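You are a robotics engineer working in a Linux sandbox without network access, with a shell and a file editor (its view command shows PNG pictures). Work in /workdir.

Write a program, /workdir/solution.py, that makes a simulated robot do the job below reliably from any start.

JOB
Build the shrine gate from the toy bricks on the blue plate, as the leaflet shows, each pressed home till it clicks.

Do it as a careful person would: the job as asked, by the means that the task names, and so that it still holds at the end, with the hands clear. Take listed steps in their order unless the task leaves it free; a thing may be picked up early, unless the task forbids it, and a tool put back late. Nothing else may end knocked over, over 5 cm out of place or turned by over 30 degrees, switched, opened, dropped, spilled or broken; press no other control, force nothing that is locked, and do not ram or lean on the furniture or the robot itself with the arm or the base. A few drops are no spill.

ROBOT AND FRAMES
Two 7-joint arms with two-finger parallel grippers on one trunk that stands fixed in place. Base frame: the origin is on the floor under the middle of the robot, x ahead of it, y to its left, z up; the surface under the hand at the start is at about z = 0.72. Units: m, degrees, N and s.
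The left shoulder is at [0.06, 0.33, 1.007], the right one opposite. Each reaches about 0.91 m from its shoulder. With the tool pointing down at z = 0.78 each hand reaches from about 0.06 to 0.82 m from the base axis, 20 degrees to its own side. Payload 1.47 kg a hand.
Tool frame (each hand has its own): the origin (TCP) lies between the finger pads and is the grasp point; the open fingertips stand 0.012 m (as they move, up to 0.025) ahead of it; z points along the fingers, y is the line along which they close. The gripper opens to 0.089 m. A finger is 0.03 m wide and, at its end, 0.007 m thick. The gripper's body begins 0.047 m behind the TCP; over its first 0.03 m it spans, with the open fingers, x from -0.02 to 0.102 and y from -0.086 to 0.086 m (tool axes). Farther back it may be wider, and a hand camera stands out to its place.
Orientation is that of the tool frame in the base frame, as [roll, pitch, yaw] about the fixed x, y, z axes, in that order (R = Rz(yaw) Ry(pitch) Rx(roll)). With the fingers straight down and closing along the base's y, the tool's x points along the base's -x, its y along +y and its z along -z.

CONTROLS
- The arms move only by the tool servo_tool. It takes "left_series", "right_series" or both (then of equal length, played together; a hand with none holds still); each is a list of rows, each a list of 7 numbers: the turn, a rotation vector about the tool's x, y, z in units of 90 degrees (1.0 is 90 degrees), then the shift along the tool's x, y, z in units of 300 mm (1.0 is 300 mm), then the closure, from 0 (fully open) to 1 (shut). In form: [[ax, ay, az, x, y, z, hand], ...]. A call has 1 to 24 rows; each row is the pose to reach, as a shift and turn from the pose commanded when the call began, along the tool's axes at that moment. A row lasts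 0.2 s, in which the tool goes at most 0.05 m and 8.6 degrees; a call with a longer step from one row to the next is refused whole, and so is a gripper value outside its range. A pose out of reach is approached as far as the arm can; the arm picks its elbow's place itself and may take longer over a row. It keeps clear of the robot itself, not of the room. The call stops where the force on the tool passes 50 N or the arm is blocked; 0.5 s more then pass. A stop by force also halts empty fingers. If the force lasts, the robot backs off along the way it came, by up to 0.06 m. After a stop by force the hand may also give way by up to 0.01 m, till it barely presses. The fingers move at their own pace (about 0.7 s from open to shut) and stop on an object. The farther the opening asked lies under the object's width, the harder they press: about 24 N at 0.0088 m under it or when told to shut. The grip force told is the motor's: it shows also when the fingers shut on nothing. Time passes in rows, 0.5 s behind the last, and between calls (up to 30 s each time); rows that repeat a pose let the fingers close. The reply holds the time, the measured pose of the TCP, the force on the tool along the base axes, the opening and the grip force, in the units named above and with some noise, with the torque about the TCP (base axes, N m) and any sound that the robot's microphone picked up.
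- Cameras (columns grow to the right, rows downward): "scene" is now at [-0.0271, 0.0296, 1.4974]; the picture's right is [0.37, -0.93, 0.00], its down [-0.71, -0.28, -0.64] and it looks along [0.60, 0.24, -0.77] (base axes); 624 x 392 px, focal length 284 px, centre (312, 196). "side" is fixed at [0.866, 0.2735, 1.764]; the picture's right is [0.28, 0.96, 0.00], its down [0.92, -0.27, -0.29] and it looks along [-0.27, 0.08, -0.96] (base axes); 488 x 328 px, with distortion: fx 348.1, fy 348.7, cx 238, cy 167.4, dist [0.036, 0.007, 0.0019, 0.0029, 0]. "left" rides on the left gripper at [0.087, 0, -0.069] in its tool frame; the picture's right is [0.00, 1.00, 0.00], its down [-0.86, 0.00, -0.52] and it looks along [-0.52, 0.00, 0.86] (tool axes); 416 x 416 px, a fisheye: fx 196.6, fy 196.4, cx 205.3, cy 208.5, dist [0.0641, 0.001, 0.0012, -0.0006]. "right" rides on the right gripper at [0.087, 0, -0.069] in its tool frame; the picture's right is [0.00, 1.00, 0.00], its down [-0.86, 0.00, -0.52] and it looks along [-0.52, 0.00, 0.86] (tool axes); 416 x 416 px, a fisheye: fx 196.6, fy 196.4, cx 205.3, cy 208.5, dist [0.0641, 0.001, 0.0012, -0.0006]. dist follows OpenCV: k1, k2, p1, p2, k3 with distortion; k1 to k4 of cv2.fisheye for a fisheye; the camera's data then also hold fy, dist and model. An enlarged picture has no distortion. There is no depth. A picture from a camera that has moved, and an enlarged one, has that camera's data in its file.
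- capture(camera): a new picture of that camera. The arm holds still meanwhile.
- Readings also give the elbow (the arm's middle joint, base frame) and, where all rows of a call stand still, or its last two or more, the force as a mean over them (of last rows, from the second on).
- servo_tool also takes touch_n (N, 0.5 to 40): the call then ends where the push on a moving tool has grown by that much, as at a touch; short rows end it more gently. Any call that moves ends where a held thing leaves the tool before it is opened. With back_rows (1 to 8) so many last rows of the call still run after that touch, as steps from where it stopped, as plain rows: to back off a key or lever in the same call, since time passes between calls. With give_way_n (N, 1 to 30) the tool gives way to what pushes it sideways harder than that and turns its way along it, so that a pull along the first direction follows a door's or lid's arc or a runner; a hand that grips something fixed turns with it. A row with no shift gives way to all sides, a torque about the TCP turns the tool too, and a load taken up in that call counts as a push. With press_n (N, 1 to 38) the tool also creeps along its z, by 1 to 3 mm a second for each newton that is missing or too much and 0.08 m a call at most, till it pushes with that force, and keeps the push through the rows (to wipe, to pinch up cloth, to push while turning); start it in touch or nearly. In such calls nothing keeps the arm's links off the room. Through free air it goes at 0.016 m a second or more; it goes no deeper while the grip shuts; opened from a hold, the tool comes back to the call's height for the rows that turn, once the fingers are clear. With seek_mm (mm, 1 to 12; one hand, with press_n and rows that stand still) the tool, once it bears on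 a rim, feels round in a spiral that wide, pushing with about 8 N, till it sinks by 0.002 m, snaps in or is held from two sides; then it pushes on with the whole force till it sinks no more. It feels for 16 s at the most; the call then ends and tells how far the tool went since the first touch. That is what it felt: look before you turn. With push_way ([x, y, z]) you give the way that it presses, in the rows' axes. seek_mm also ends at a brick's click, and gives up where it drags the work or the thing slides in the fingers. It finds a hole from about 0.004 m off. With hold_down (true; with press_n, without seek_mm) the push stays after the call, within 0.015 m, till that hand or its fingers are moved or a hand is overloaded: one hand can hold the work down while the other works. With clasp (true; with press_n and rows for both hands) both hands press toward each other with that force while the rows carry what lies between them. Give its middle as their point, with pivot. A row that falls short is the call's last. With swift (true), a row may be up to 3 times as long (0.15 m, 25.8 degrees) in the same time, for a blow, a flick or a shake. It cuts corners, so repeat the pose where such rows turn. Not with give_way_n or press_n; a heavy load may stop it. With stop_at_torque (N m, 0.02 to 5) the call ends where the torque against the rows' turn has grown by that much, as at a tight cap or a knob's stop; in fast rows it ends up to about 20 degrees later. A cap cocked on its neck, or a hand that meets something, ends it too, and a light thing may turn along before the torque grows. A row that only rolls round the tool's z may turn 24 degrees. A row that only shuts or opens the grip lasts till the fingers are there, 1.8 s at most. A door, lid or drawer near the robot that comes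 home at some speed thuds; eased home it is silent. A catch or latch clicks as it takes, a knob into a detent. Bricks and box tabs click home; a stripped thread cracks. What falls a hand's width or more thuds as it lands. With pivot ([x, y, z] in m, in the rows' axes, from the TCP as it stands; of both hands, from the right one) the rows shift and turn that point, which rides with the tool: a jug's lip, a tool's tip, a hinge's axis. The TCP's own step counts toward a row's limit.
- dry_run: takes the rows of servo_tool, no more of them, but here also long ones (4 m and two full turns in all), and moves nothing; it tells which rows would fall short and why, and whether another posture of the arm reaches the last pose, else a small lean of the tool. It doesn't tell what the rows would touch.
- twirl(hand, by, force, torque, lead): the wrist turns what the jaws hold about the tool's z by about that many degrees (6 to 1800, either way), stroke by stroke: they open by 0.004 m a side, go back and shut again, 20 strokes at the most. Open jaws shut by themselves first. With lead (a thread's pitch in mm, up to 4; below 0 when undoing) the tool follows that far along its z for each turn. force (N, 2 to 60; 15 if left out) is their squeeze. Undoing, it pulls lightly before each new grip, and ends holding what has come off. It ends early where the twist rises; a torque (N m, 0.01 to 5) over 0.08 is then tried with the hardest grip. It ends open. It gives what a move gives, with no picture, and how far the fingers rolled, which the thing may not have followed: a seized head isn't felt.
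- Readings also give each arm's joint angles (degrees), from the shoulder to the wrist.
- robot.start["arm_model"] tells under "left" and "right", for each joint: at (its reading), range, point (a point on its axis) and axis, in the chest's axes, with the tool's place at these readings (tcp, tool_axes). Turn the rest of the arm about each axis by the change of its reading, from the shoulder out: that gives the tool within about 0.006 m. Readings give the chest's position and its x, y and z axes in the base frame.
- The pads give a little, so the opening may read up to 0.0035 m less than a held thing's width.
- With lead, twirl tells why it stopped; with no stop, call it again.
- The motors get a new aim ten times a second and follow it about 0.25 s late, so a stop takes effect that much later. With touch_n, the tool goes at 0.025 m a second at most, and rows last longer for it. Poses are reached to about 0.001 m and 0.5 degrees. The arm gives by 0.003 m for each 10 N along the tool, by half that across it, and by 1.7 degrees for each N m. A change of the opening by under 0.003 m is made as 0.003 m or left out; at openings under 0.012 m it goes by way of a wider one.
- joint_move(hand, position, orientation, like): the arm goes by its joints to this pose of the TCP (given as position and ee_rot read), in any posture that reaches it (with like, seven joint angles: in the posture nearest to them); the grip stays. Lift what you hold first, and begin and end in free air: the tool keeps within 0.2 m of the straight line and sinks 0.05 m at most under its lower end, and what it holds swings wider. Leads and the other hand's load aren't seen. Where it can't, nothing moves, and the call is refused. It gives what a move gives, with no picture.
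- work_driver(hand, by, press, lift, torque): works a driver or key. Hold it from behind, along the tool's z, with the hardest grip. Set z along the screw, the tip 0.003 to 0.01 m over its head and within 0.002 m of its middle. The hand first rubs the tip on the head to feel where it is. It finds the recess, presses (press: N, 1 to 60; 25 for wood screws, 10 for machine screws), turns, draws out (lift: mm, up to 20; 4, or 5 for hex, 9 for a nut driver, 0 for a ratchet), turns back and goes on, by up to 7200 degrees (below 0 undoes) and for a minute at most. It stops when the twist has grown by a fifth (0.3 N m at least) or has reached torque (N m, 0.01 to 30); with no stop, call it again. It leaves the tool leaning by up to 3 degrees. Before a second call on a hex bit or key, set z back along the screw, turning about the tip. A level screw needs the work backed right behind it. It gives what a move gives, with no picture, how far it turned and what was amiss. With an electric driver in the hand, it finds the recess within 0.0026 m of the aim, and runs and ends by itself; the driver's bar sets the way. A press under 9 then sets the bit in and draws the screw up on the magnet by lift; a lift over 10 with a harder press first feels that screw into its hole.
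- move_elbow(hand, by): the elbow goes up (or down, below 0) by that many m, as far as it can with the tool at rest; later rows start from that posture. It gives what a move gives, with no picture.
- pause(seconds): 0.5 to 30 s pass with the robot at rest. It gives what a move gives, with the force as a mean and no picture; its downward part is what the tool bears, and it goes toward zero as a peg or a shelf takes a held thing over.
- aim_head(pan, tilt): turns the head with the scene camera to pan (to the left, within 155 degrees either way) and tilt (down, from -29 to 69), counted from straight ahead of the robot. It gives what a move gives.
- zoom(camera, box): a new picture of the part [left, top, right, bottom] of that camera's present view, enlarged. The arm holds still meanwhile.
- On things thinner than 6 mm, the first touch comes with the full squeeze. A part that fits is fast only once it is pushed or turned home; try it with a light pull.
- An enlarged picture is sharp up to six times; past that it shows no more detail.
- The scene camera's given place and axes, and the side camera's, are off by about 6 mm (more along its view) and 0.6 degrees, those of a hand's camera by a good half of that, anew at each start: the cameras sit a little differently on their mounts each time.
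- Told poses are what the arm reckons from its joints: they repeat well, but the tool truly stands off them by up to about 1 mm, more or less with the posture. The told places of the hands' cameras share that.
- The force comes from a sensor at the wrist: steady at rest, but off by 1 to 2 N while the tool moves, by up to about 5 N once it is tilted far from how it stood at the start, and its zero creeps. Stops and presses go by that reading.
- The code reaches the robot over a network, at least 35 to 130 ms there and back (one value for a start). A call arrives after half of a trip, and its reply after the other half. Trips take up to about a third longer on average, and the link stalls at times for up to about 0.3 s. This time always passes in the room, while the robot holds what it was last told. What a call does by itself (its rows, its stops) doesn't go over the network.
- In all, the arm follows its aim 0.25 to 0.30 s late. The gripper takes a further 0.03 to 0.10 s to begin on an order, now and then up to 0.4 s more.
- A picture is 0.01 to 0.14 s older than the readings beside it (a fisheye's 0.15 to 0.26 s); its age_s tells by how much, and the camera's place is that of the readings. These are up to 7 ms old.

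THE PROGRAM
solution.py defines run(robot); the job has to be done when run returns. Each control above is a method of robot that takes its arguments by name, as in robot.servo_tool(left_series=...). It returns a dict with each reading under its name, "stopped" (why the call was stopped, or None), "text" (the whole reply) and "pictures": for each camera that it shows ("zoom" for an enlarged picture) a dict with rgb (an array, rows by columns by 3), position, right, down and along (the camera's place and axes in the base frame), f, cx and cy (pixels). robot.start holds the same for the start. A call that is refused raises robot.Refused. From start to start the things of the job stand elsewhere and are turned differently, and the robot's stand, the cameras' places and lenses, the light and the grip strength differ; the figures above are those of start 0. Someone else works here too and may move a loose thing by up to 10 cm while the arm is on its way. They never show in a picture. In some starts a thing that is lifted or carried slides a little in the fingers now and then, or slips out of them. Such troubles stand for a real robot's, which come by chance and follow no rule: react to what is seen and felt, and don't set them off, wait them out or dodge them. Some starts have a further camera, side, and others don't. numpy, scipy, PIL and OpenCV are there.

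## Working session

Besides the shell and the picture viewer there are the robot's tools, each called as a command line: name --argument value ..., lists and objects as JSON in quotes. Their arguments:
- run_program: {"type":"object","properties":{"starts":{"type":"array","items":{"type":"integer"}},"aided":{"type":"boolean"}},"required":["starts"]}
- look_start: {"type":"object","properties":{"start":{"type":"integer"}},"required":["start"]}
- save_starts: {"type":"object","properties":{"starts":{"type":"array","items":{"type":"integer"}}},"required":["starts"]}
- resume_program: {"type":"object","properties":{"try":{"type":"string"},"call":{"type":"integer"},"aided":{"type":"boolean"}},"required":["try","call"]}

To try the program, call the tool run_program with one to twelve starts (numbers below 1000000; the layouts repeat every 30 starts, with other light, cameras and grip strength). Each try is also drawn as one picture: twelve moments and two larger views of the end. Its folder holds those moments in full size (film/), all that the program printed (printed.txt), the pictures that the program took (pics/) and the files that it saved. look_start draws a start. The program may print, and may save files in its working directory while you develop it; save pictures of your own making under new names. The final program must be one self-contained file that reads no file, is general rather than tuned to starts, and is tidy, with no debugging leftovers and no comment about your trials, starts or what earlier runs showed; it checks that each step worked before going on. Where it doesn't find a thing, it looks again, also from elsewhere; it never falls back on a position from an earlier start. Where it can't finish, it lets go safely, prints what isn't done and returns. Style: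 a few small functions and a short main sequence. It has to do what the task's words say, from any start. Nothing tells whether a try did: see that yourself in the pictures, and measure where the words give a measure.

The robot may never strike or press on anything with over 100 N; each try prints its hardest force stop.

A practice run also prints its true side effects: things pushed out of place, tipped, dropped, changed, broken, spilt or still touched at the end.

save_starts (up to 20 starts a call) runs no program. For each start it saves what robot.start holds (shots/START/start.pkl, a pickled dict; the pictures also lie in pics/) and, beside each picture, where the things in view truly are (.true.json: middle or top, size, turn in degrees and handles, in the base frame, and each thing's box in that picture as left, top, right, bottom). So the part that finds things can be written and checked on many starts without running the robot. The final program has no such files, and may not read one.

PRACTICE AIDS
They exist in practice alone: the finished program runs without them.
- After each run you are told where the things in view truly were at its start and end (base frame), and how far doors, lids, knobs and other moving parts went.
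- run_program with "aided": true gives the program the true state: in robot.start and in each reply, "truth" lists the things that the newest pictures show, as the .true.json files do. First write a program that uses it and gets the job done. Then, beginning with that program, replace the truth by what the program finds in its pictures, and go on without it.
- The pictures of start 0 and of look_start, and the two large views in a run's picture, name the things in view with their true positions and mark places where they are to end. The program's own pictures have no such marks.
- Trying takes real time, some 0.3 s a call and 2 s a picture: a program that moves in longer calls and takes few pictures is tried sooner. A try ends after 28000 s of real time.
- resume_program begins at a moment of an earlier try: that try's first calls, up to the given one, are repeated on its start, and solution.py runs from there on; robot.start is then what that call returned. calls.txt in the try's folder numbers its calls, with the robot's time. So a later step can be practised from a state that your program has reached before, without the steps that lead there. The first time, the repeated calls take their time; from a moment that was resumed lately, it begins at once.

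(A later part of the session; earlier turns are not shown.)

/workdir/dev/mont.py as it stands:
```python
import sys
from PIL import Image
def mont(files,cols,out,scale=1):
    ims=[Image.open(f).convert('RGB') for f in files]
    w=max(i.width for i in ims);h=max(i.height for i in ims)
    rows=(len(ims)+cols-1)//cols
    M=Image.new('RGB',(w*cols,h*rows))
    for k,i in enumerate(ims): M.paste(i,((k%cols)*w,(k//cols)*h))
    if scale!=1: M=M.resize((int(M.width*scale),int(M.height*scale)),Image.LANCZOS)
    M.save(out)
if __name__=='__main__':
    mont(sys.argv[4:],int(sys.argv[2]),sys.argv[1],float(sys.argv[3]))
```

View /workdir/dev/m1.png

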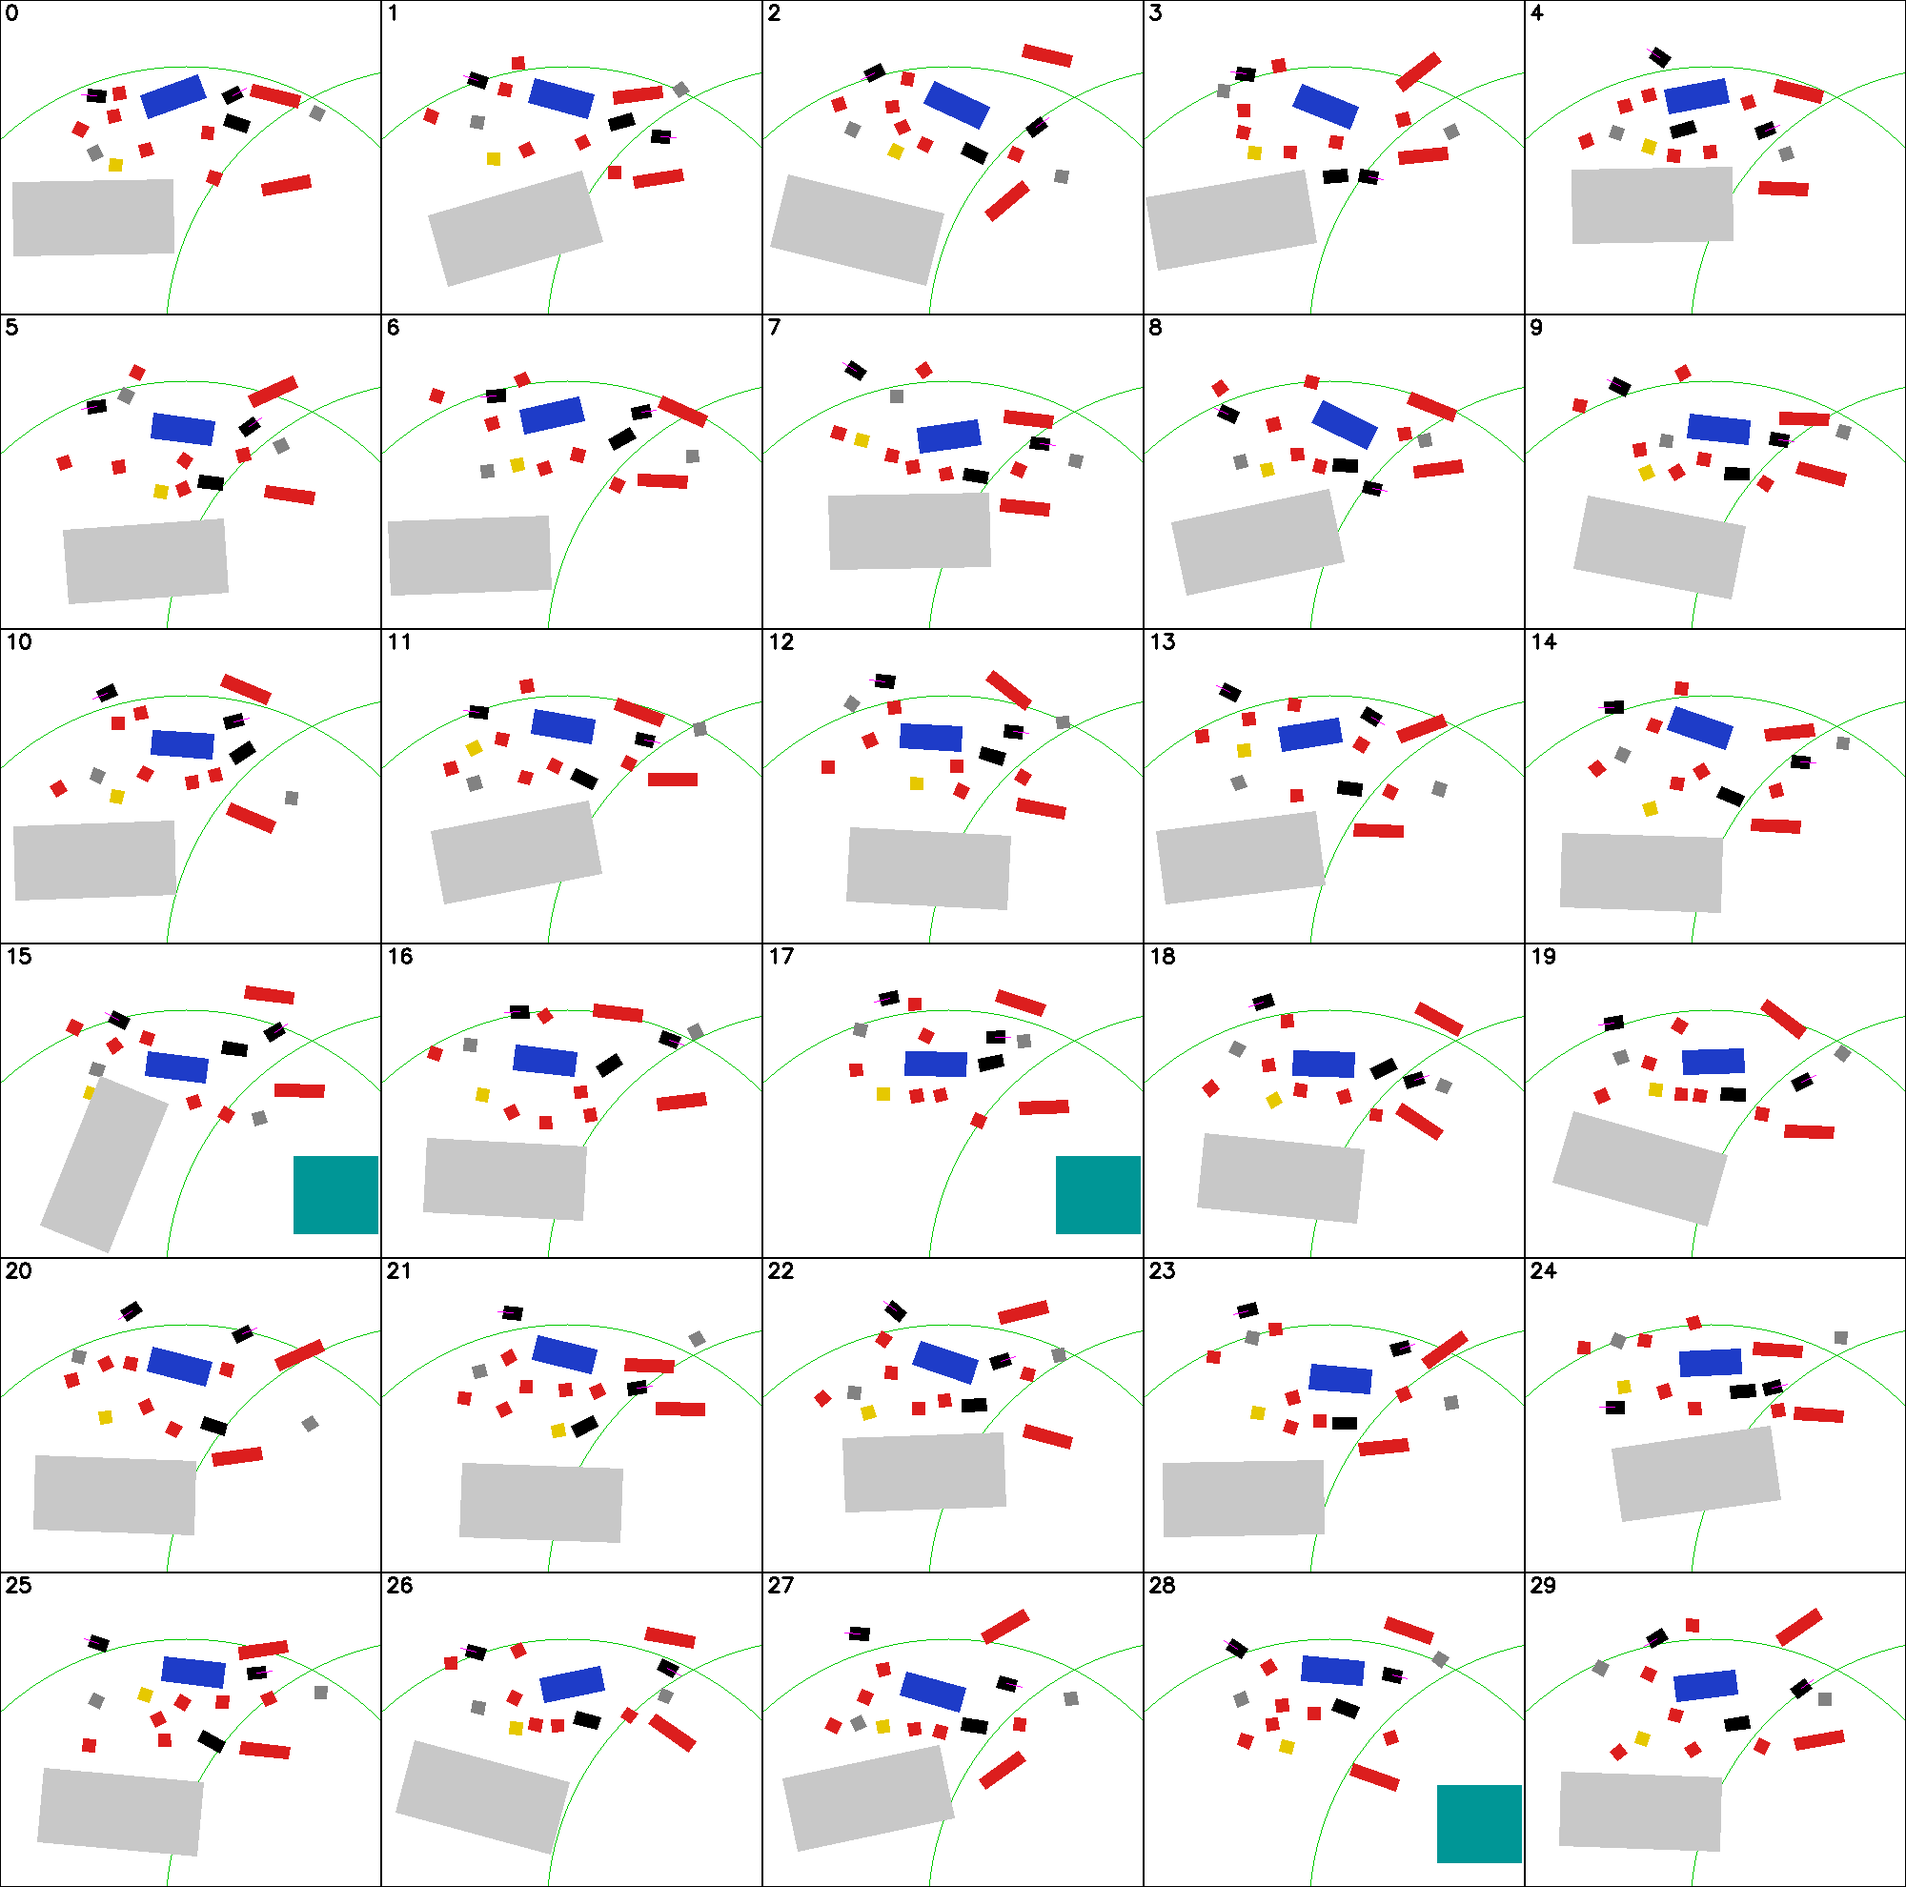

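View /workdir/runs/003_start4/film.png

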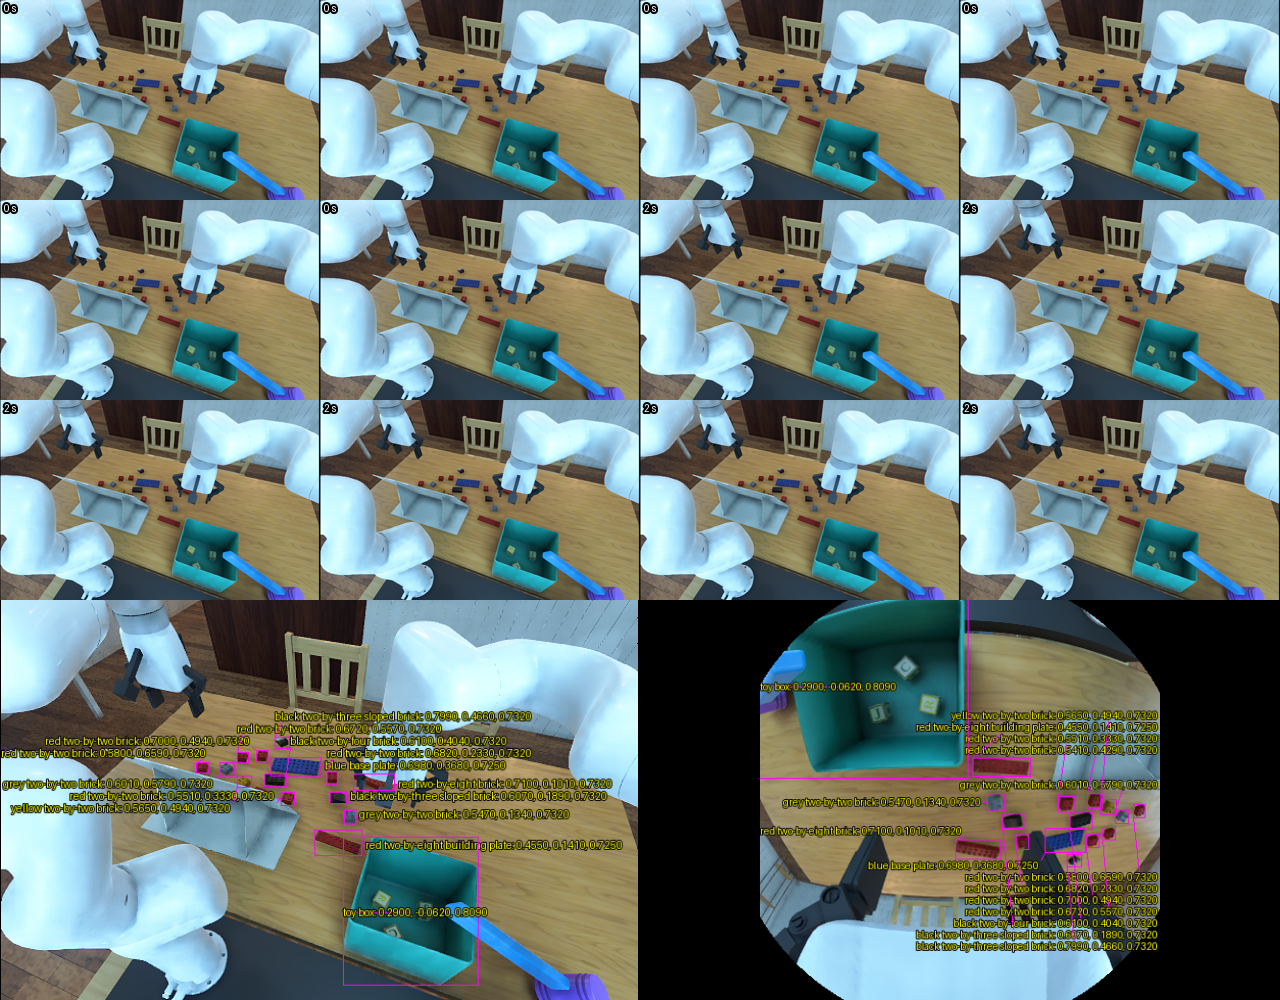

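```bash
cd /workdir; cat > dev/leaf.py <<'E'
import json,numpy as np,cv2
c=json.load(open('runs/003_start4/pics/002_zoom.json'))
print(c)
c=json.load(open('shots/4/pics/000_side.json'))
def ray(u,v):
    K=np.array([[c['f'],0,c['cx']],[0,c['fy'],c['cy']],[0,0,1]])
    p=cv2.undistortPoints(np.array([[[u,v]]],float),K,np.array(c['dist']))[0,0]
    return np.array(c['right'])*p[0]+np.array(c['down'])*p[1]+np.array(c['along'])
o=np.array(c['position'])
for u,v,z in((223.5,51,.985),(383,64,.985),(222,141,.722),(363,152.5,.722)):
    d=ray(u,v);print(o+d*(z-o[2])/d[2])
E
python3 dev/leaf.py
cat > solution.py <<'E'
import numpy as np, pickle
from scipy.spatial.transform import Rotation as Rot
def frame(yaw,tilt=0):
    R=np.array([[np.cos(yaw),np.sin(yaw),0],[np.sin(yaw),-np.cos(yaw),0],[0,0,-1]])
    return R@Rot.from_rotvec([0,tilt,0]).as_matrix()
class Arm:
    def __init__(s,robot,side):
        s.robot=robot;s.side=side;s.r=robot.start;s.hand=0
    @property
    def p(s): return np.array(s.r[s.side+'_position'])
    @property
    def R(s): return Rot.from_euler('xyz',s.r[s.side+'_ee_rot'],degrees=True).as_matrix()
    def rows(s,p,R,step=0.04,hand=None):
        if hand is not None: s.hand=hand
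        d=s.R.T@(np.array(p)-s.p); w=Rot.from_matrix(s.R.T@R).as_rotvec()
        n=max(1,int(np.ceil(max(np.linalg.norm(d)/step,np.degrees(np.linalg.norm(w))/8.4))))
        return [list(w*k/n/(np.pi/2))+list(d*k/n/0.3)+[s.hand] for k in range(1,n+1)]
    def go(s,p,R=None,step=0.04,hand=None,**kw):
        R=s.R if R is None else R
        while True:
            rows=s.rows(p,R,step,hand)
            s.r=s.robot.servo_tool(**{s.side+'_series':rows[:24]},**kw)
            if len(rows)<=24 or s.r['stopped']: break
        s.show()
    def show(s):
        r=s.r;k=s.side
        print(r['time'],r['stopped'],r[k+'_position'],r[k+'_ee_rot'],'F',r[k+'_force'],'w',r[k+'_gripper_width'],r[k+'_grip_force'],r[k+'_joint angles'],r[k+'_elbow'],[ (a,r[a]) for a in r if not a.startswith(('left_','right_','chest','head')) and a not in('text','time','stopped','pictures','truth')])
def run(robot):
    T={}
    for t in robot.start['truth']: T.setdefault(t['name'],[]).append(t)
    L=Arm(robot,'left');Rr=Arm(robot,'right')
    Rr.go([0.5,-0.3,1.05])
    L.r=Rr.r
    L.go(L.p*[1,1,0]+[0,0,1.1])
    L.go([0.58,0.36,1.06],frame(np.radians(90)))
    robot.capture(camera='left')
    L.go([0.58,0.36,1.0],frame(0))
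    robot.capture(camera='left')
    robot.capture(camera='side')
    g=T['grey two-by-two brick'][0]; g=[t for t in T['grey two-by-two brick'] if t['centre'][1]>0.5][0]
    c=np.array(g['centre']);yaw=np.radians((g['yaw']+45)%90-45)
    L.go([c[0],c[1],0.82],frame(yaw),hand=0.45)
    robot.capture(camera='left')
    robot.zoom(camera='left',box=[150,110,266,226])
    L.go([c[0],c[1],0.749],frame(yaw))
    robot.capture(camera='left')
    robot.zoom(camera='left',box=[150,190,266,306])
    L.go(L.p,hand=1)
    L.go([c[0],c[1],0.82],frame(yaw))
    robot.capture(camera='left')
    robot.zoom(camera='left',box=[150,190,266,306])
    b=T['blue base plate'][0];a=np.radians(b['yaw']);u=np.array([np.cos(a),np.sin(a),0])
    t=np.array(b['centre'])+u*0.032
    L.go([t[0],t[1],0.79],frame(a))
    robot.capture(camera='left')
    robot.zoom(camera='left',box=[130,130,286,286])
    L.go([t[0],t[1],0.77],frame(a))
    robot.zoom(camera='left',box=[130,130,286,286])
    L.go([t[0],t[1],0.745],frame(a),touch_n=4,step=0.003)
    print(L.r['text'])
    robot.zoom(camera='left',box=[130,130,286,286])
    L.r=robot.servo_tool(left_series=[[0,0,0,0,0,0,1]]*5,press_n=25,seek_mm=3)
    print(L.r['text'])
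    robot.zoom(camera='left',box=[130,130,286,286])
    robot.capture(camera='side')
    L.go(L.p,hand=0.45)
    L.go(L.p+[0,0,0.06])
    robot.zoom(camera='left',box=[130,130,286,286])
E
```

```text
{'position': [0.9242, 0.38, 1.7554], 'right': [-0.1213, 0.9926, 0.0], 'down': [0.9446, 0.1154, -0.3072], 'along': [-0.3049, -0.0373, -0.9517], 'f': 965.2, 'cx': 54.7, 'cy': 348.5, 'age_s': 0.101}
[0.35572323 0.27087752 0.985     ]
[0.34765937 0.69282343 0.985     ]
[0.50871832 0.27592582 0.722     ]
[0.49341779 0.73512358 0.722     ]
```

run_program --starts '[4]' --aided true

```text
start 4: the program ran to its end; ended at 44 s after 30 calls; force stops 0; side effects: none; picture: runs/004_start4/film.png
truly, at the start (base frame, m): blue base plate middle [0.698, 0.368, 0.725], turned 101.0 degrees; grey two-by-two brick middle [0.601, 0.579, 0.732], turned -108.0 degrees; grey two-by-two brick middle [0.547, 0.134, 0.732], turned -71.0 degrees; red two-by-two brick middle [0.541, 0.429, 0.732], turned -92.0 degrees; red two-by-two brick middle [0.58, 0.659, 0.732], turned -69.0 degrees; red two-by-two brick middle [0.551, 0.333, 0.732], turned -85.0 degrees; red two-by-two brick middle [0.682, 0.233, 0.732], turned -72.0 degrees; red two-by-eight building plate middle [0.455, 0.141, 0.725], turned -93.0 degrees; yellow two-by-two brick middle [0.565, 0.494, 0.732], turned -108.0 degrees; red two-by-two brick middle [0.7, 0.494, 0.732], turned -77.0 degrees; red two-by-two brick middle [0.672, 0.557, 0.732], turned 106.0 degrees; red two-by-eight brick middle [0.71, 0.101, 0.732], turned 76.0 degrees; black two-by-four brick middle [0.61, 0.404, 0.732], turned -74.0 degrees; black two-by-three sloped brick middle [0.607, 0.189, 0.732], turned -70.0 degrees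; black two-by-three sloped brick middle [0.799, 0.466, 0.732], turned 55.0 degrees; leaflet middle [0.411, 0.485, 0.853], turned 91.0 degrees
truly, at the end (base frame, m): blue base plate middle [0.702, 0.369, 0.725], turned 101.0 degrees; grey two-by-two brick middle [0.696, 0.4, 0.739], turned 11.0 degrees; grey two-by-two brick middle [0.547, 0.134, 0.732], turned -71.0 degrees; red two-by-two brick middle [0.541, 0.429, 0.732], turned -92.0 degrees; red two-by-two brick middle [0.58, 0.659, 0.732], turned -69.0 degrees; red two-by-two brick middle [0.551, 0.333, 0.732], turned -85.0 degrees; red two-by-two brick middle [0.682, 0.233, 0.732], turned -72.0 degrees; red two-by-eight building plate middle [0.455, 0.141, 0.725], turned -93.0 degrees; yellow two-by-two brick middle [0.565, 0.494, 0.732], turned -108.0 degrees; red two-by-two brick middle [0.7, 0.494, 0.732], turned -77.0 degrees; red two-by-two brick middle [0.672, 0.557, 0.732], turned 106.0 degrees; red two-by-eight brick middle [0.71, 0.101, 0.732], turned 76.0 degrees; black two-by-four brick middle [0.61, 0.404, 0.732], turned -74.0 degrees; black two-by-three sloped brick middle [0.607, 0.189, 0.732], turned -70.0 degrees; black two-by-three sloped brick middle [0.799, 0.466, 0.732], turned 55.0 degrees; leaflet middle [0.411, 0.485, 0.853], turned 91.0 degrees
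100.0]), ('stopped in row 7 (left hand)', "the force on the tool changed by as much as was asked; the commanded pose now lies on the row's line, as far along as the tool got")]
time: 23.6
left_position: [0.6924, 0.3989, 0.7576]
left_ee_rot: [180.0, 0.3, 101.1]
left_force: [0.1, 0.3, 0.3]
left_moment: [-0.02, -0.01, -0.01]
left_gripper_width: 0.0316
left_grip_force: 28.4
left_joint angles: [-8.4, 47.0, 2.8, 83.7, -2.3, 49.4, 96.1]
left_elbow: [0.3081, 0.364, 1.169]
right_position: [0.5003, -0.3002, 1.0503]
right_ee_rot: [-179.9, 0.1, 179.8]
right_force: [0.2, -0.1, 0.2]
right_moment: [0.01, 0.02, 0.0]
right_gripper_width: 0.0887
right_grip_force: 0.2
right_joint angles: [23.7, -7.9, -18.4, 111.5, -2.6, 76.0, -173.7]
right_elbow: [0.075, -0.342, 1.3039]
left joints allow a turn about the tool's z of: [300.0, -100.0]
chest position: [-0.0, 0.0002, 1.007]
chest axes: [[1.0, 0.0, 0.0], [0.0, 1.0, 0.0], [0.0, 0.0, 1.0]]
head pan, tilt: [19.5, 49.7]
stopped in row 7 (left hand): the force on the tool changed by as much as was asked; the commanded pose now lies on the row's line, as far along as the tool got
time: 41.0
left_position: [0.6962, 0.4003, 0.7555]
left_ee_rot: [179.7, 0.0, 100.9]
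left_force: [0.3, 1.9, 6.7]
left_mean force: [-0.25, -0.07, 7.58]
left_moment: [-0.05, 0.19, -0.13]
left_gripper_width: 0.0316
left_grip_force: 27.8
left_joint angles: [-7.2, 47.7, 1.2, 82.8, -1.2, 49.2, 95.3]
left_elbow: [0.31, 0.36, 1.1649]
right_position: [0.5001, -0.3002, 1.0503]
right_ee_rot: [-179.9, 0.1, 179.8]
right_force: [0.2, 0.1, 0.0]
right_mean force: [0.22, -0.08, 0.14]
right_moment: [-0.02, 0.03, 0.0]
right_gripper_width: 0.0887
right_grip_force: 0.1
right_joint angles: [23.6, -7.9, -18.4, 111.5, -2.6, 76.0, -173.7]
right_elbow: [0.075, -0.342, 1.3039]
left joints allow a turn about the tool's z of: [300.0, -100.0]
the left tool went since the first touch: [0.0027, 0.0009, -0.0019]
chest position: [-0.0001, 0.0001, 1.007]
chest axes: [[1.0, 0.0, 0.0002], [0.0, 1.0, 0.0001], [-0.0002, -0.0001, 1.0]]
head pan, tilt: [19.5, 49.7]
42.7 None [0.696, 0.4001, 0.7554] [179.7, 0.0, 100.9] F [-0.2, 0.2, -0.2] w 0.0484 0.1 [-7.1, 47.6, 1.1, 82.9, -1.1, 49.1, 95.3] [0.3102, 0.36, 1.166] [("left joints allow a turn about the tool's z of", [300.0, -100.0])]
43.9 None [0.694, 0.3979, 0.8096] [179.9, 0.1, 100.4] F [-0.1, 0.3, 0.1] w 0.0484 0.0 [-6.9, 42.3, 1.0, 82.7, -0.7, 54.9, 94.6] [0.2939, 0.3569, 1.1889] [("left joints allow a turn about the tool's z of", [300.0, -100.0])]
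```

```bash
cd /workdir; R=runs/004_start4; grep -E '^[0-9]' $R/printed.txt | sed 's/\[("left joints.*//' | cut -c1-220; ls $R/pics/*.png | grep -v 000_; python3 dev/mont.py dev/m1.png 4 1 $(ls $R/pics/*.png | grep -v 000_)
```

```text
2.5 None [0.5004, -0.3008, 1.05] [179.9, 0.0, 179.8] F [0.1, 0.4, 0.5] w 0.0887 0.1 [23.6, -7.9, -18.5, 111.4, -2.5, 76.1, -173.9] [0.075, -0.342, 1.3039] [("right joints allow a turn about the tool's z of", [350.0, 0.0]
3.6 None [0.415, 0.4868, 1.0994] [-180.0, 0.0, -179.9] F [0.1, 0.2, -0.1] w 0.0887 0.1 [-44.2, -18.1, 16.8, 112.7, 5.2, 84.7, 151.4] [0.04, 0.289, 1.3011] 
6.7 None [0.5795, 0.3598, 1.0612] [179.9, -0.1, 89.9] F [0.0, 0.1, -0.1] w 0.0887 0.0 [-27.4, 8.9, 26.6, 91.8, -4.1, 80.2, 89.5] [0.152, 0.3509, 1.289] 
9.7 None [0.5805, 0.3598, 0.9989] [-179.9, 0.1, 0.0] F [0.1, -0.1, -0.1] w 0.0887 0.1 [-31.3, 10.2, 30.5, 100.7, -5.6, 70.7, 0.7] [0.1559, 0.357, 1.287] 
12.1 None [0.6008, 0.5781, 0.8208] [179.7, 0.0, -18.1] F [0.1, -0.2, 0.3] w 0.0487 0.1 [-45.0, 36.0, 24.6, 95.1, -17.5, 53.0, -32.0] [0.2249, 0.464, 1.2161] 
13.4 None [0.6011, 0.5802, 0.7483] [-179.8, 0.0, -18.0] F [0.2, 0.2, 0.0] w 0.0487 0.2 [-43.8, 43.3, 22.5, 96.1, -22.1, 44.8, -29.1] [0.244, 0.4791, 1.1868] 
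14.9 None [0.6006, 0.5793, 0.7481] [-179.8, 0.0, -18.0] F [0.1, 0.0, -0.1] w 0.0316 28.3 [-43.7, 43.3, 22.4, 96.3, -22.1, 44.7, -29.0] [0.244, 0.4791, 1.1868] 
16.1 None [0.6015, 0.5793, 0.8207] [179.8, -0.2, -18.0] F [0.1, 0.0, -0.2] w 0.0316 28.2 [-45.4, 36.1, 25.0, 95.1, -17.9, 52.8, -31.6] [0.2242, 0.4651, 1.216] 
20.1 None [0.6922, 0.3998, 0.7887] [-179.9, -0.2, 101.1] F [0.1, 0.2, -0.3] w 0.0316 28.4 [-8.4, 44.0, 2.9, 83.3, -2.7, 52.9, 96.5] [0.2991, 0.3632, 1.1809] 
21.4 None [0.6914, 0.3999, 0.7703] [-179.9, -0.2, 101.1] F [-0.1, 0.0, -0.3] w 0.0316 27.5 [-8.3, 45.6, 2.7, 83.8, -2.7, 50.8, 96.4] [0.3039, 0.3632, 1.1741] 
23.6 stopped in row 7 (left hand): the force on the tool changed by as much as was asked; the commanded pose now lies on the row's line, as far along as the tool got [0.6924, 0.3989, 0.7576] [180.0, 0.3, 101.1] F [0.1, 0
42.7 None [0.696, 0.4001, 0.7554] [179.7, 0.0, 100.9] F [-0.2, 0.2, -0.2] w 0.0484 0.1 [-7.1, 47.6, 1.1, 82.9, -1.1, 49.1, 95.3] [0.3102, 0.36, 1.166] 
43.9 None [0.694, 0.3979, 0.8096] [179.9, 0.1, 100.4] F [-0.1, 0.3, 0.1] w 0.0484 0.0 [-6.9, 42.3, 1.0, 82.7, -0.7, 54.9, 94.6] [0.2939, 0.3569, 1.1889] 
runs/004_start4/pics/005_left.png
runs/004_start4/pics/007_left.png
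runs/004_start4/pics/008_side.png
runs/004_start4/pics/011_left.png
runs/004_start4/pics/012_zoom.png
runs/004_start4/pics/014_left.png
runs/004_start4/pics/015_zoom.png
runs/004_start4/pics/018_left.png
runs/004_start4/pics/019_zoom.png
runs/004_start4/pics/022_left.png
runs/004_start4/pics/023_zoom.png
runs/004_start4/pics/025_zoom.png
runs/004_start4/pics/027_zoom.png
runs/004_start4/pics/030_zoom.png
runs/004_start4/pics/031_side.png
runs/004_start4/pics/034_zoom.png
```

View /workdir/dev/m1.png

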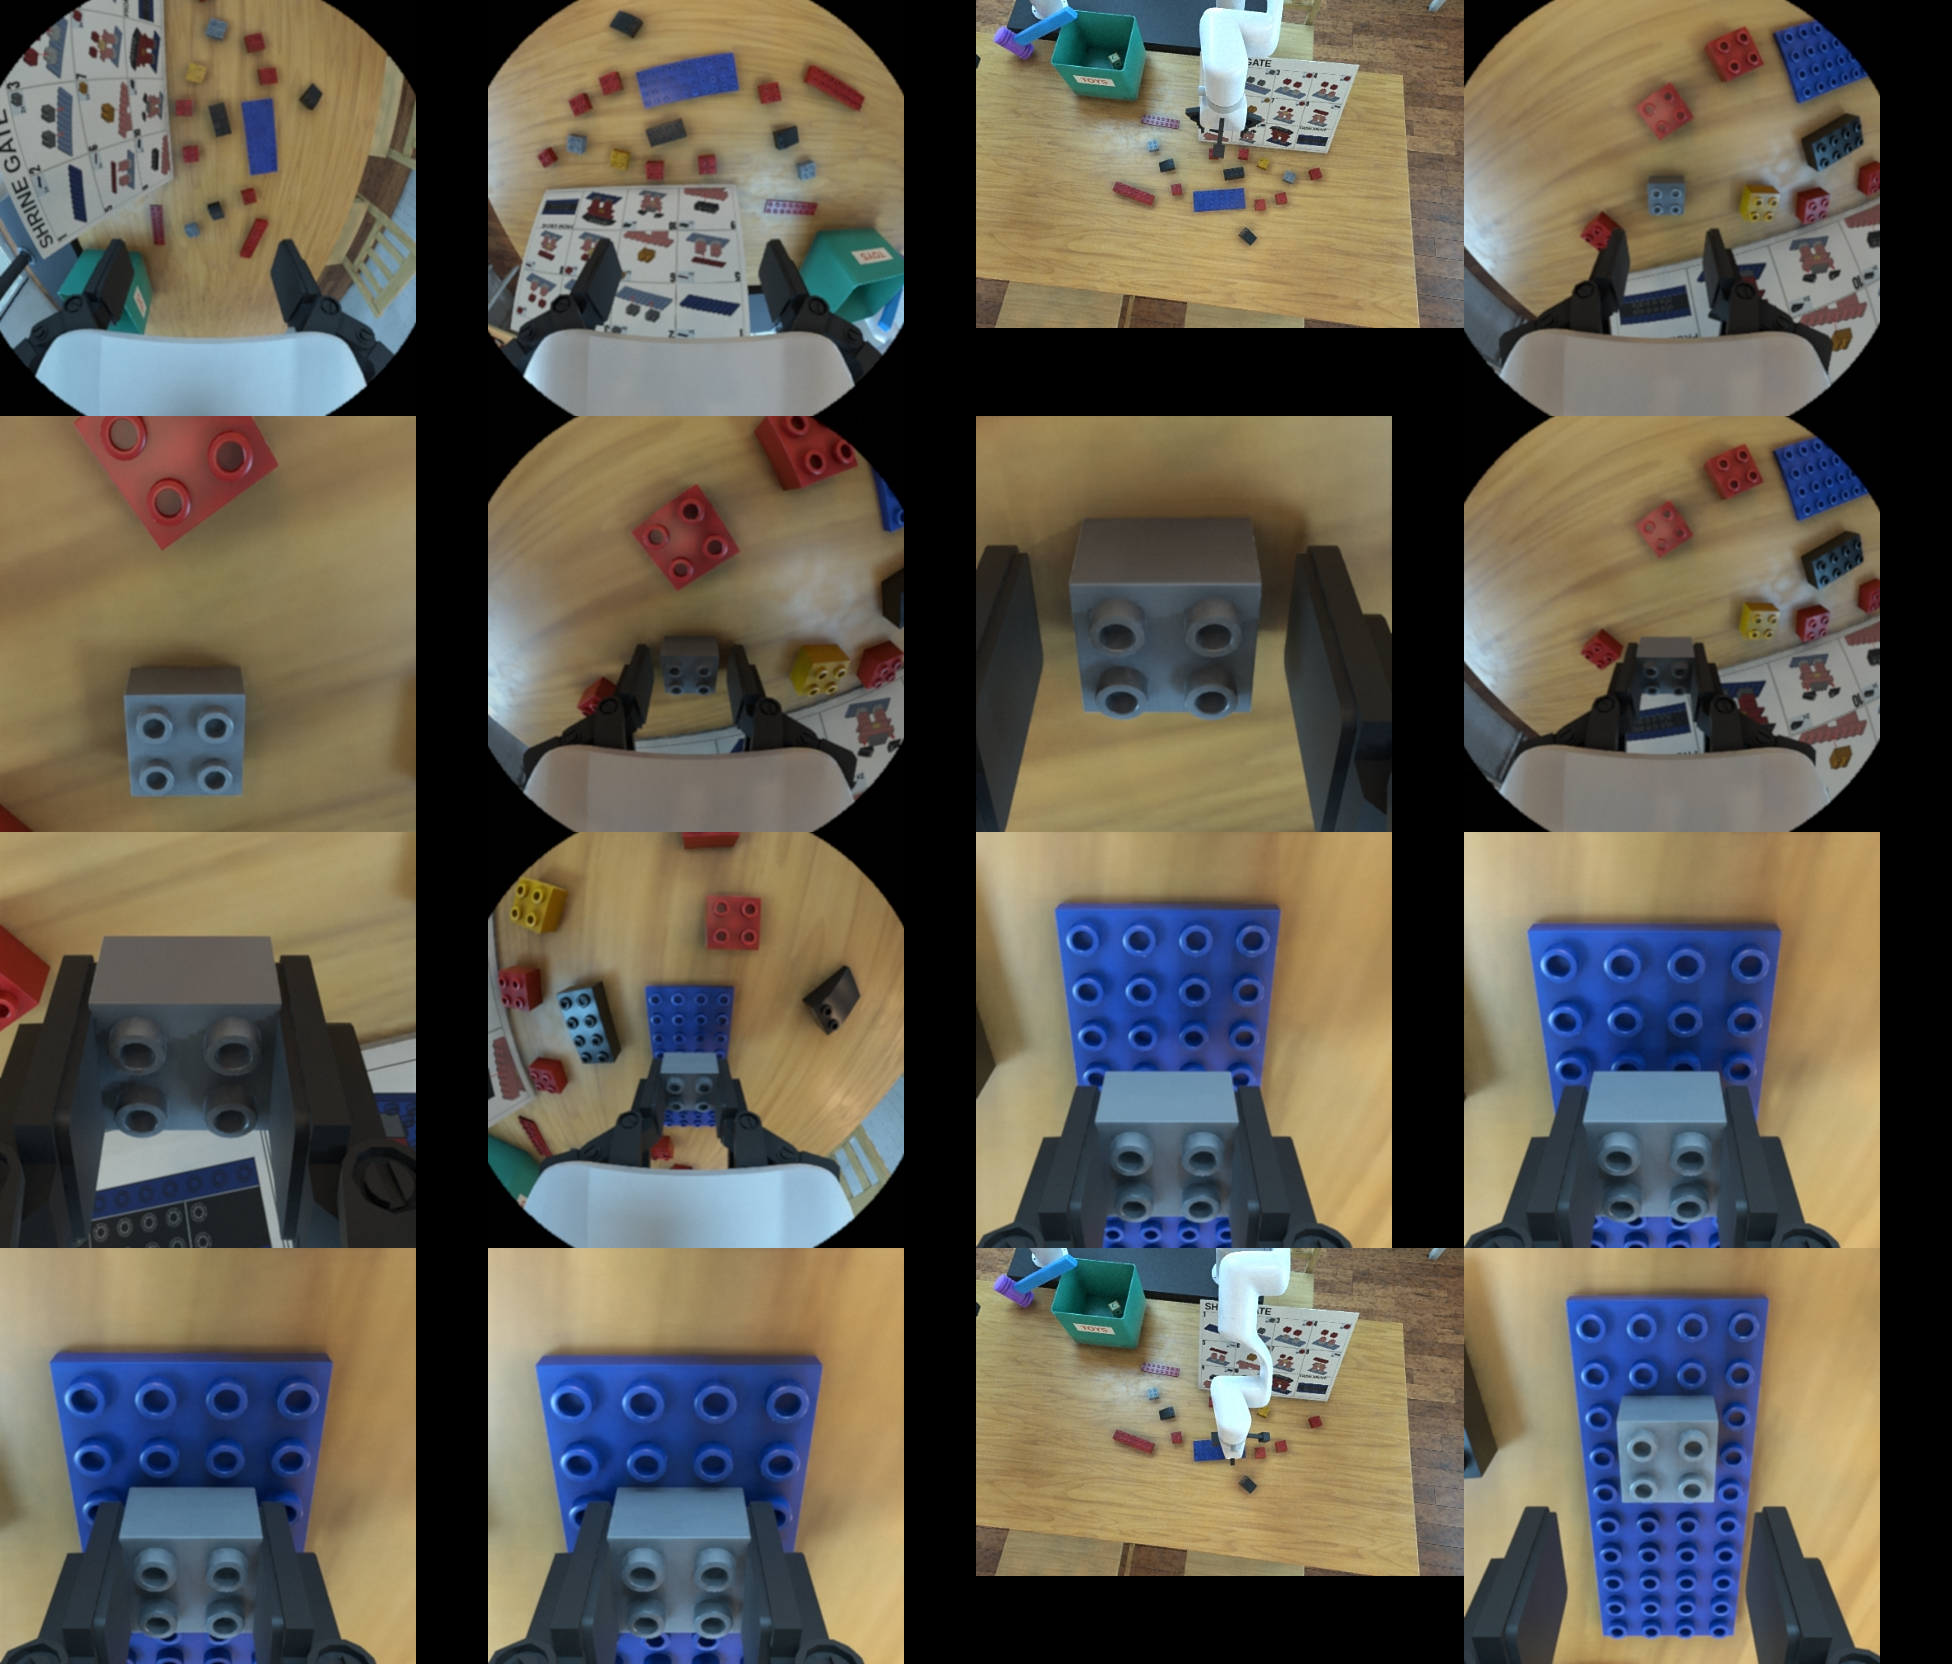

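```bash
cd /workdir; cat runs/004_start4/calls.txt | tr '\n' ';'; cp solution.py dev/exp1.py; sed -n '1,/^def run/p' dev/exp1.py | head -n -1 | sed "s/if not a.startswith(('left_','right_','chest','head'))/if not a.startswith(('left_','right_','chest','head','left joints','right joints'))/; s/,r\[k+'_joint angles'\],r\[k+'_elbow'\]//" > dev/lib0.py
cat dev/lib0.py > solution.py; cat >> solution.py <<'E'
def run(robot):
    L=Arm(robot,'left');L.hand=1
    L.r=robot.pause(seconds=0.5);L.show()
    L.r=robot.pause(seconds=1);L.show()
    t=np.array([0.6919,0.3994,0.765]);R=frame(np.radians(101))
    for k in range(3):
        L.go(t,R)
    L.r=robot.pause(seconds=1);L.show()
    for k in range(22):
        L.r=robot.servo_tool(left_series=[[0,0,0,0,0,0.001/0.3,1]]);L.show()
        if L.r['left_force'][2]>35: break
    print(L.r['text'])
    L.go(L.p,hand=0.45)
    L.go(L.p+[0,0,0.06])
    robot.zoom(camera='left',box=[130,130,286,286])
E
```

```text
1 2.5 s servo_tool;2 3.6 s servo_tool;3 6.7 s servo_tool;4 6.8 s capture;5 9.7 s servo_tool;6 9.8 s capture;7 9.8 s capture;8 12.1 s servo_tool;9 12.2 s capture;10 12.3 s zoom;11 13.4 s servo_tool;12 13.5 s capture;13 13.6 s zoom;14 14.9 s servo_tool;15 16.1 s servo_tool;16 16.2 s capture;17 16.3 s zoom;18 20.1 s servo_tool;19 20.3 s capture;20 20.4 s zoom;21 21.4 s servo_tool;22 21.5 s zoom;23 23.6 s servo_tool;24 23.7 s zoom;25 41.0 s servo_tool;26 41.0 s zoom;27 41.2 s capture;28 42.7 s servo_tool;29 43.9 s servo_tool;30 44.0 s zoom;
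```

resume_program --try "runs/004_start4" --call 21 --aided true

```text
start 4: the program ran to its end; ended at 50 s after 31 calls; force stops 0; side effects: none; picture: runs/005_start4/film.png
truly, at the start (base frame, m): blue base plate middle [0.698, 0.368, 0.725], turned 101.0 degrees; grey two-by-two brick middle [0.601, 0.579, 0.732], turned -108.0 degrees; grey two-by-two brick middle [0.547, 0.134, 0.732], turned -71.0 degrees; red two-by-two brick middle [0.541, 0.429, 0.732], turned -92.0 degrees; red two-by-two brick middle [0.58, 0.659, 0.732], turned -69.0 degrees; red two-by-two brick middle [0.551, 0.333, 0.732], turned -85.0 degrees; red two-by-two brick middle [0.682, 0.233, 0.732], turned -72.0 degrees; red two-by-eight building plate middle [0.455, 0.141, 0.725], turned -93.0 degrees; yellow two-by-two brick middle [0.565, 0.494, 0.732], turned -108.0 degrees; red two-by-two brick middle [0.7, 0.494, 0.732], turned -77.0 degrees; red two-by-two brick middle [0.672, 0.557, 0.732], turned 106.0 degrees; red two-by-eight brick middle [0.71, 0.101, 0.732], turned 76.0 degrees; black two-by-four brick middle [0.61, 0.404, 0.732], turned -74.0 degrees; black two-by-three sloped brick middle [0.607, 0.189, 0.732], turned -70.0 degrees; black two-by-three sloped brick middle [0.799, 0.466, 0.732], turned 55.0 degrees; leaflet middle [0.411, 0.485, 0.853], turned 91.0 degrees
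truly, at the end (base frame, m): blue base plate middle [0.701, 0.368, 0.725], turned 101.0 degrees; grey two-by-two brick middle [0.695, 0.399, 0.739], turned 11.0 degrees; grey two-by-two brick middle [0.547, 0.134, 0.732], turned -71.0 degrees; red two-by-two brick middle [0.541, 0.429, 0.732], turned -92.0 degrees; red two-by-two brick middle [0.58, 0.659, 0.732], turned -69.0 degrees; red two-by-two brick middle [0.551, 0.333, 0.732], turned -85.0 degrees; red two-by-two brick middle [0.682, 0.233, 0.732], turned -72.0 degrees; red two-by-eight building plate middle [0.455, 0.141, 0.725], turned -93.0 degrees; yellow two-by-two brick middle [0.565, 0.494, 0.732], turned -108.0 degrees; red two-by-two brick middle [0.7, 0.494, 0.732], turned -77.0 degrees; red two-by-two brick middle [0.672, 0.557, 0.732], turned 106.0 degrees; red two-by-eight brick middle [0.71, 0.101, 0.732], turned 76.0 degrees; black two-by-four brick middle [0.61, 0.404, 0.732], turned -74.0 degrees; black two-by-three sloped brick middle [0.607, 0.189, 0.732], turned -70.0 degrees; black two-by-three sloped brick middle [0.799, 0.466, 0.732], turned 55.0 degrees; leaflet middle [0.411, 0.485, 0.853], turned 91.0 degrees
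, 100.6] F [0.1, 0.1, -0.1] w 0.0316 27.5 []
34.3 None [0.692, 0.3989, 0.7585] [-179.9, -0.2, 100.6] F [0.1, 0.2, -0.1] w 0.0316 27.9 []
35.2 None [0.6923, 0.399, 0.7581] [-179.9, -0.2, 100.6] F [-0.4, 0.0, 1.7] w 0.0316 28.2 []
36.1 None [0.6926, 0.3991, 0.7578] [-179.9, -0.2, 100.6] F [-0.9, 0.0, 3.2] w 0.0316 27.6 []
37.0 None [0.693, 0.3991, 0.7578] [180.0, -0.2, 100.6] F [-1.4, 0.1, 4.7] w 0.0316 27.8 []
37.8 None [0.6931, 0.3991, 0.7578] [180.0, -0.2, 100.6] F [-1.5, -0.1, 4.8] w 0.0316 27.9 []
38.7 None [0.6931, 0.3991, 0.7576] [180.0, -0.2, 100.6] F [-1.0, 0.2, 5.7] w 0.0316 28.0 []
39.5 None [0.6929, 0.3989, 0.7575] [179.8, -0.2, 100.6] F [-2.2, 0.1, 7.5] w 0.0316 27.7 []
40.4 None [0.6932, 0.3989, 0.7574] [179.7, -0.2, 100.6] F [-2.7, 0.2, 8.7] w 0.0316 28.0 []
41.2 None [0.6938, 0.399, 0.7558] [179.7, -0.2, 100.6] F [-2.3, 0.3, 7.8] w 0.0316 28.4 []
42.1 None [0.694, 0.3991, 0.7558] [179.7, -0.2, 100.6] F [-2.6, -0.6, 8.6] w 0.0316 28.1 []
43.0 None [0.694, 0.3991, 0.7557] [179.6, -0.2, 100.6] F [-1.5, -0.2, 9.2] w 0.0316 27.7 []
43.9 None [0.694, 0.3991, 0.7556] [179.6, -0.1, 100.6] F [-2.9, -0.3, 11.0] w 0.0316 28.0 []
44.7 None [0.694, 0.3992, 0.7556] [179.7, -0.1, 100.6] F [-3.7, -0.3, 12.3] w 0.0316 27.7 []
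45.6 None [0.6941, 0.3992, 0.7556] [179.7, -0.1, 100.6] F [-4.3, -0.4, 14.0] w 0.0316 27.9 []
46.5 None [0.6945, 0.3991, 0.7556] [179.7, -0.1, 100.6] F [-4.6, -0.4, 15.1] w 0.0316 27.9 []
47.3 None [0.695, 0.3991, 0.7556] [179.7, -0.1, 100.6] F [-4.8, -0.5, 16.3] w 0.0316 27.4 []
time: 47.3
left_position: [0.695, 0.3991, 0.7556]
left_ee_rot: [179.7, -0.1, 100.6]
left_force: [-4.8, -0.5, 16.3]
left_moment: [-0.09, 0.29, 0.01]
left_gripper_width: 0.0316
left_grip_force: 27.4
left_joint angles: [-8.1, 47.6, 2.6, 83.0, -2.7, 49.2, 95.9]
left_elbow: [0.3099, 0.3632, 1.166]
right_position: [0.4996, -0.3005, 1.0503]
right_ee_rot: [-180.0, 0.1, 179.8]
right_force: [0.0, 0.0, 0.4]
right_moment: [0.0, 0.0, 0.0]
right_gripper_width: 0.0887
right_grip_force: 0.1
right_joint angles: [23.7, -7.9, -18.4, 111.5, -2.6, 76.0, -173.7]
right_elbow: [0.075, -0.342, 1.304]
left joints allow a turn about the tool's z of: [300.0, -100.0]
chest position: [-0.0004, 0.0, 1.007]
chest axes: [[1.0, 0.0, 0.0005], [0.0, 1.0, 0.0002], [-0.0005, -0.0002, 1.0]]
head pan, tilt: [19.5, 49.7]
48.8 None [0.6952, 0.3997, 0.7549] [179.9, -0.1, 100.6] F [-0.1, 0.2, -0.3] w 0.0484 0.1 []
49.9 None [0.6919, 0.3988, 0.8025] [179.8, -0.1, 100.6] F [-0.1, 0.1, -0.4] w 0.0484 0.1 []
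```

```bash
cd /workdir; head -14 runs/005_start4/printed.txt
```

```text
22.5 None [0.6916, 0.3998, 0.7703] [-179.9, -0.2, 101.1] F [-0.1, 0.1, -0.1] w 0.0316 27.8 []
24.1 None [0.6916, 0.3998, 0.7703] [-179.9, -0.2, 101.1] F [-0.2, 0.1, -0.2] w 0.0316 28.0 []
25.0 None [0.6921, 0.3989, 0.7648] [180.0, 0.3, 101.1] F [0.1, 0.3, 0.0] w 0.0316 28.2 []
25.8 None [0.6916, 0.4001, 0.7647] [180.0, 0.3, 101.1] F [0.1, 0.2, -0.2] w 0.0316 27.4 []
26.7 None [0.6921, 0.3988, 0.765] [-179.9, -0.2, 100.6] F [-0.1, 0.3, -0.1] w 0.0316 27.7 []
28.3 None [0.6921, 0.3986, 0.765] [-179.9, -0.2, 100.6] F [0.0, 0.2, -0.1] w 0.0316 27.5 []
29.2 None [0.692, 0.3987, 0.7637] [-179.9, -0.2, 100.6] F [-0.1, 0.0, -0.1] w 0.0316 27.5 []
30.0 None [0.6923, 0.3987, 0.7628] [-179.9, -0.2, 100.6] F [0.0, 0.2, -0.1] w 0.0316 28.2 []
30.9 None [0.6922, 0.3989, 0.7616] [-179.9, -0.2, 100.6] F [0.1, 0.1, -0.2] w 0.0316 27.7 []
31.8 None [0.6922, 0.3989, 0.7618] [-179.9, -0.2, 100.6] F [0.2, 0.1, -0.1] w 0.0316 28.5 []
32.6 None [0.6923, 0.399, 0.7609] [-179.9, -0.2, 100.6] F [0.2, 0.3, -0.1] w 0.0316 27.6 []
33.5 None [0.6921, 0.3988, 0.7598] [-179.9, -0.2, 100.6] F [0.1, 0.1, -0.1] w 0.0316 27.5 []
34.3 None [0.692, 0.3989, 0.7585] [-179.9, -0.2, 100.6] F [0.1, 0.2, -0.1] w 0.0316 27.9 []
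35.2 None [0.6923, 0.399, 0.7581] [-179.9, -0.2, 100.6] F [-0.4, 0.0, 1.7] w 0.0316 28.2 []
```

```bash
cd /workdir; cat dev/lib0.py > solution.py; cat >> solution.py <<'E'
def run(robot):
    L=Arm(robot,'left');L.hand=1
    for n in (10,14,18,22,26,30,34):
        L.r=robot.servo_tool(left_series=[[0,0,0,0,0,0,1]]*8,press_n=n,hold_down=True);L.show()
        print('   ',L.r.get('left_mean force'),L.r['left_moment'])
    L.go(L.p,hand=0.45)
    L.go(L.p+[0,0,0.06])
    r=robot.zoom(camera='left',box=[130,130,286,286])
    print([t for t in r['truth'] if 'grey' in t['name'] or 'base' in t['name']])
E
```

```text
(no output)
```

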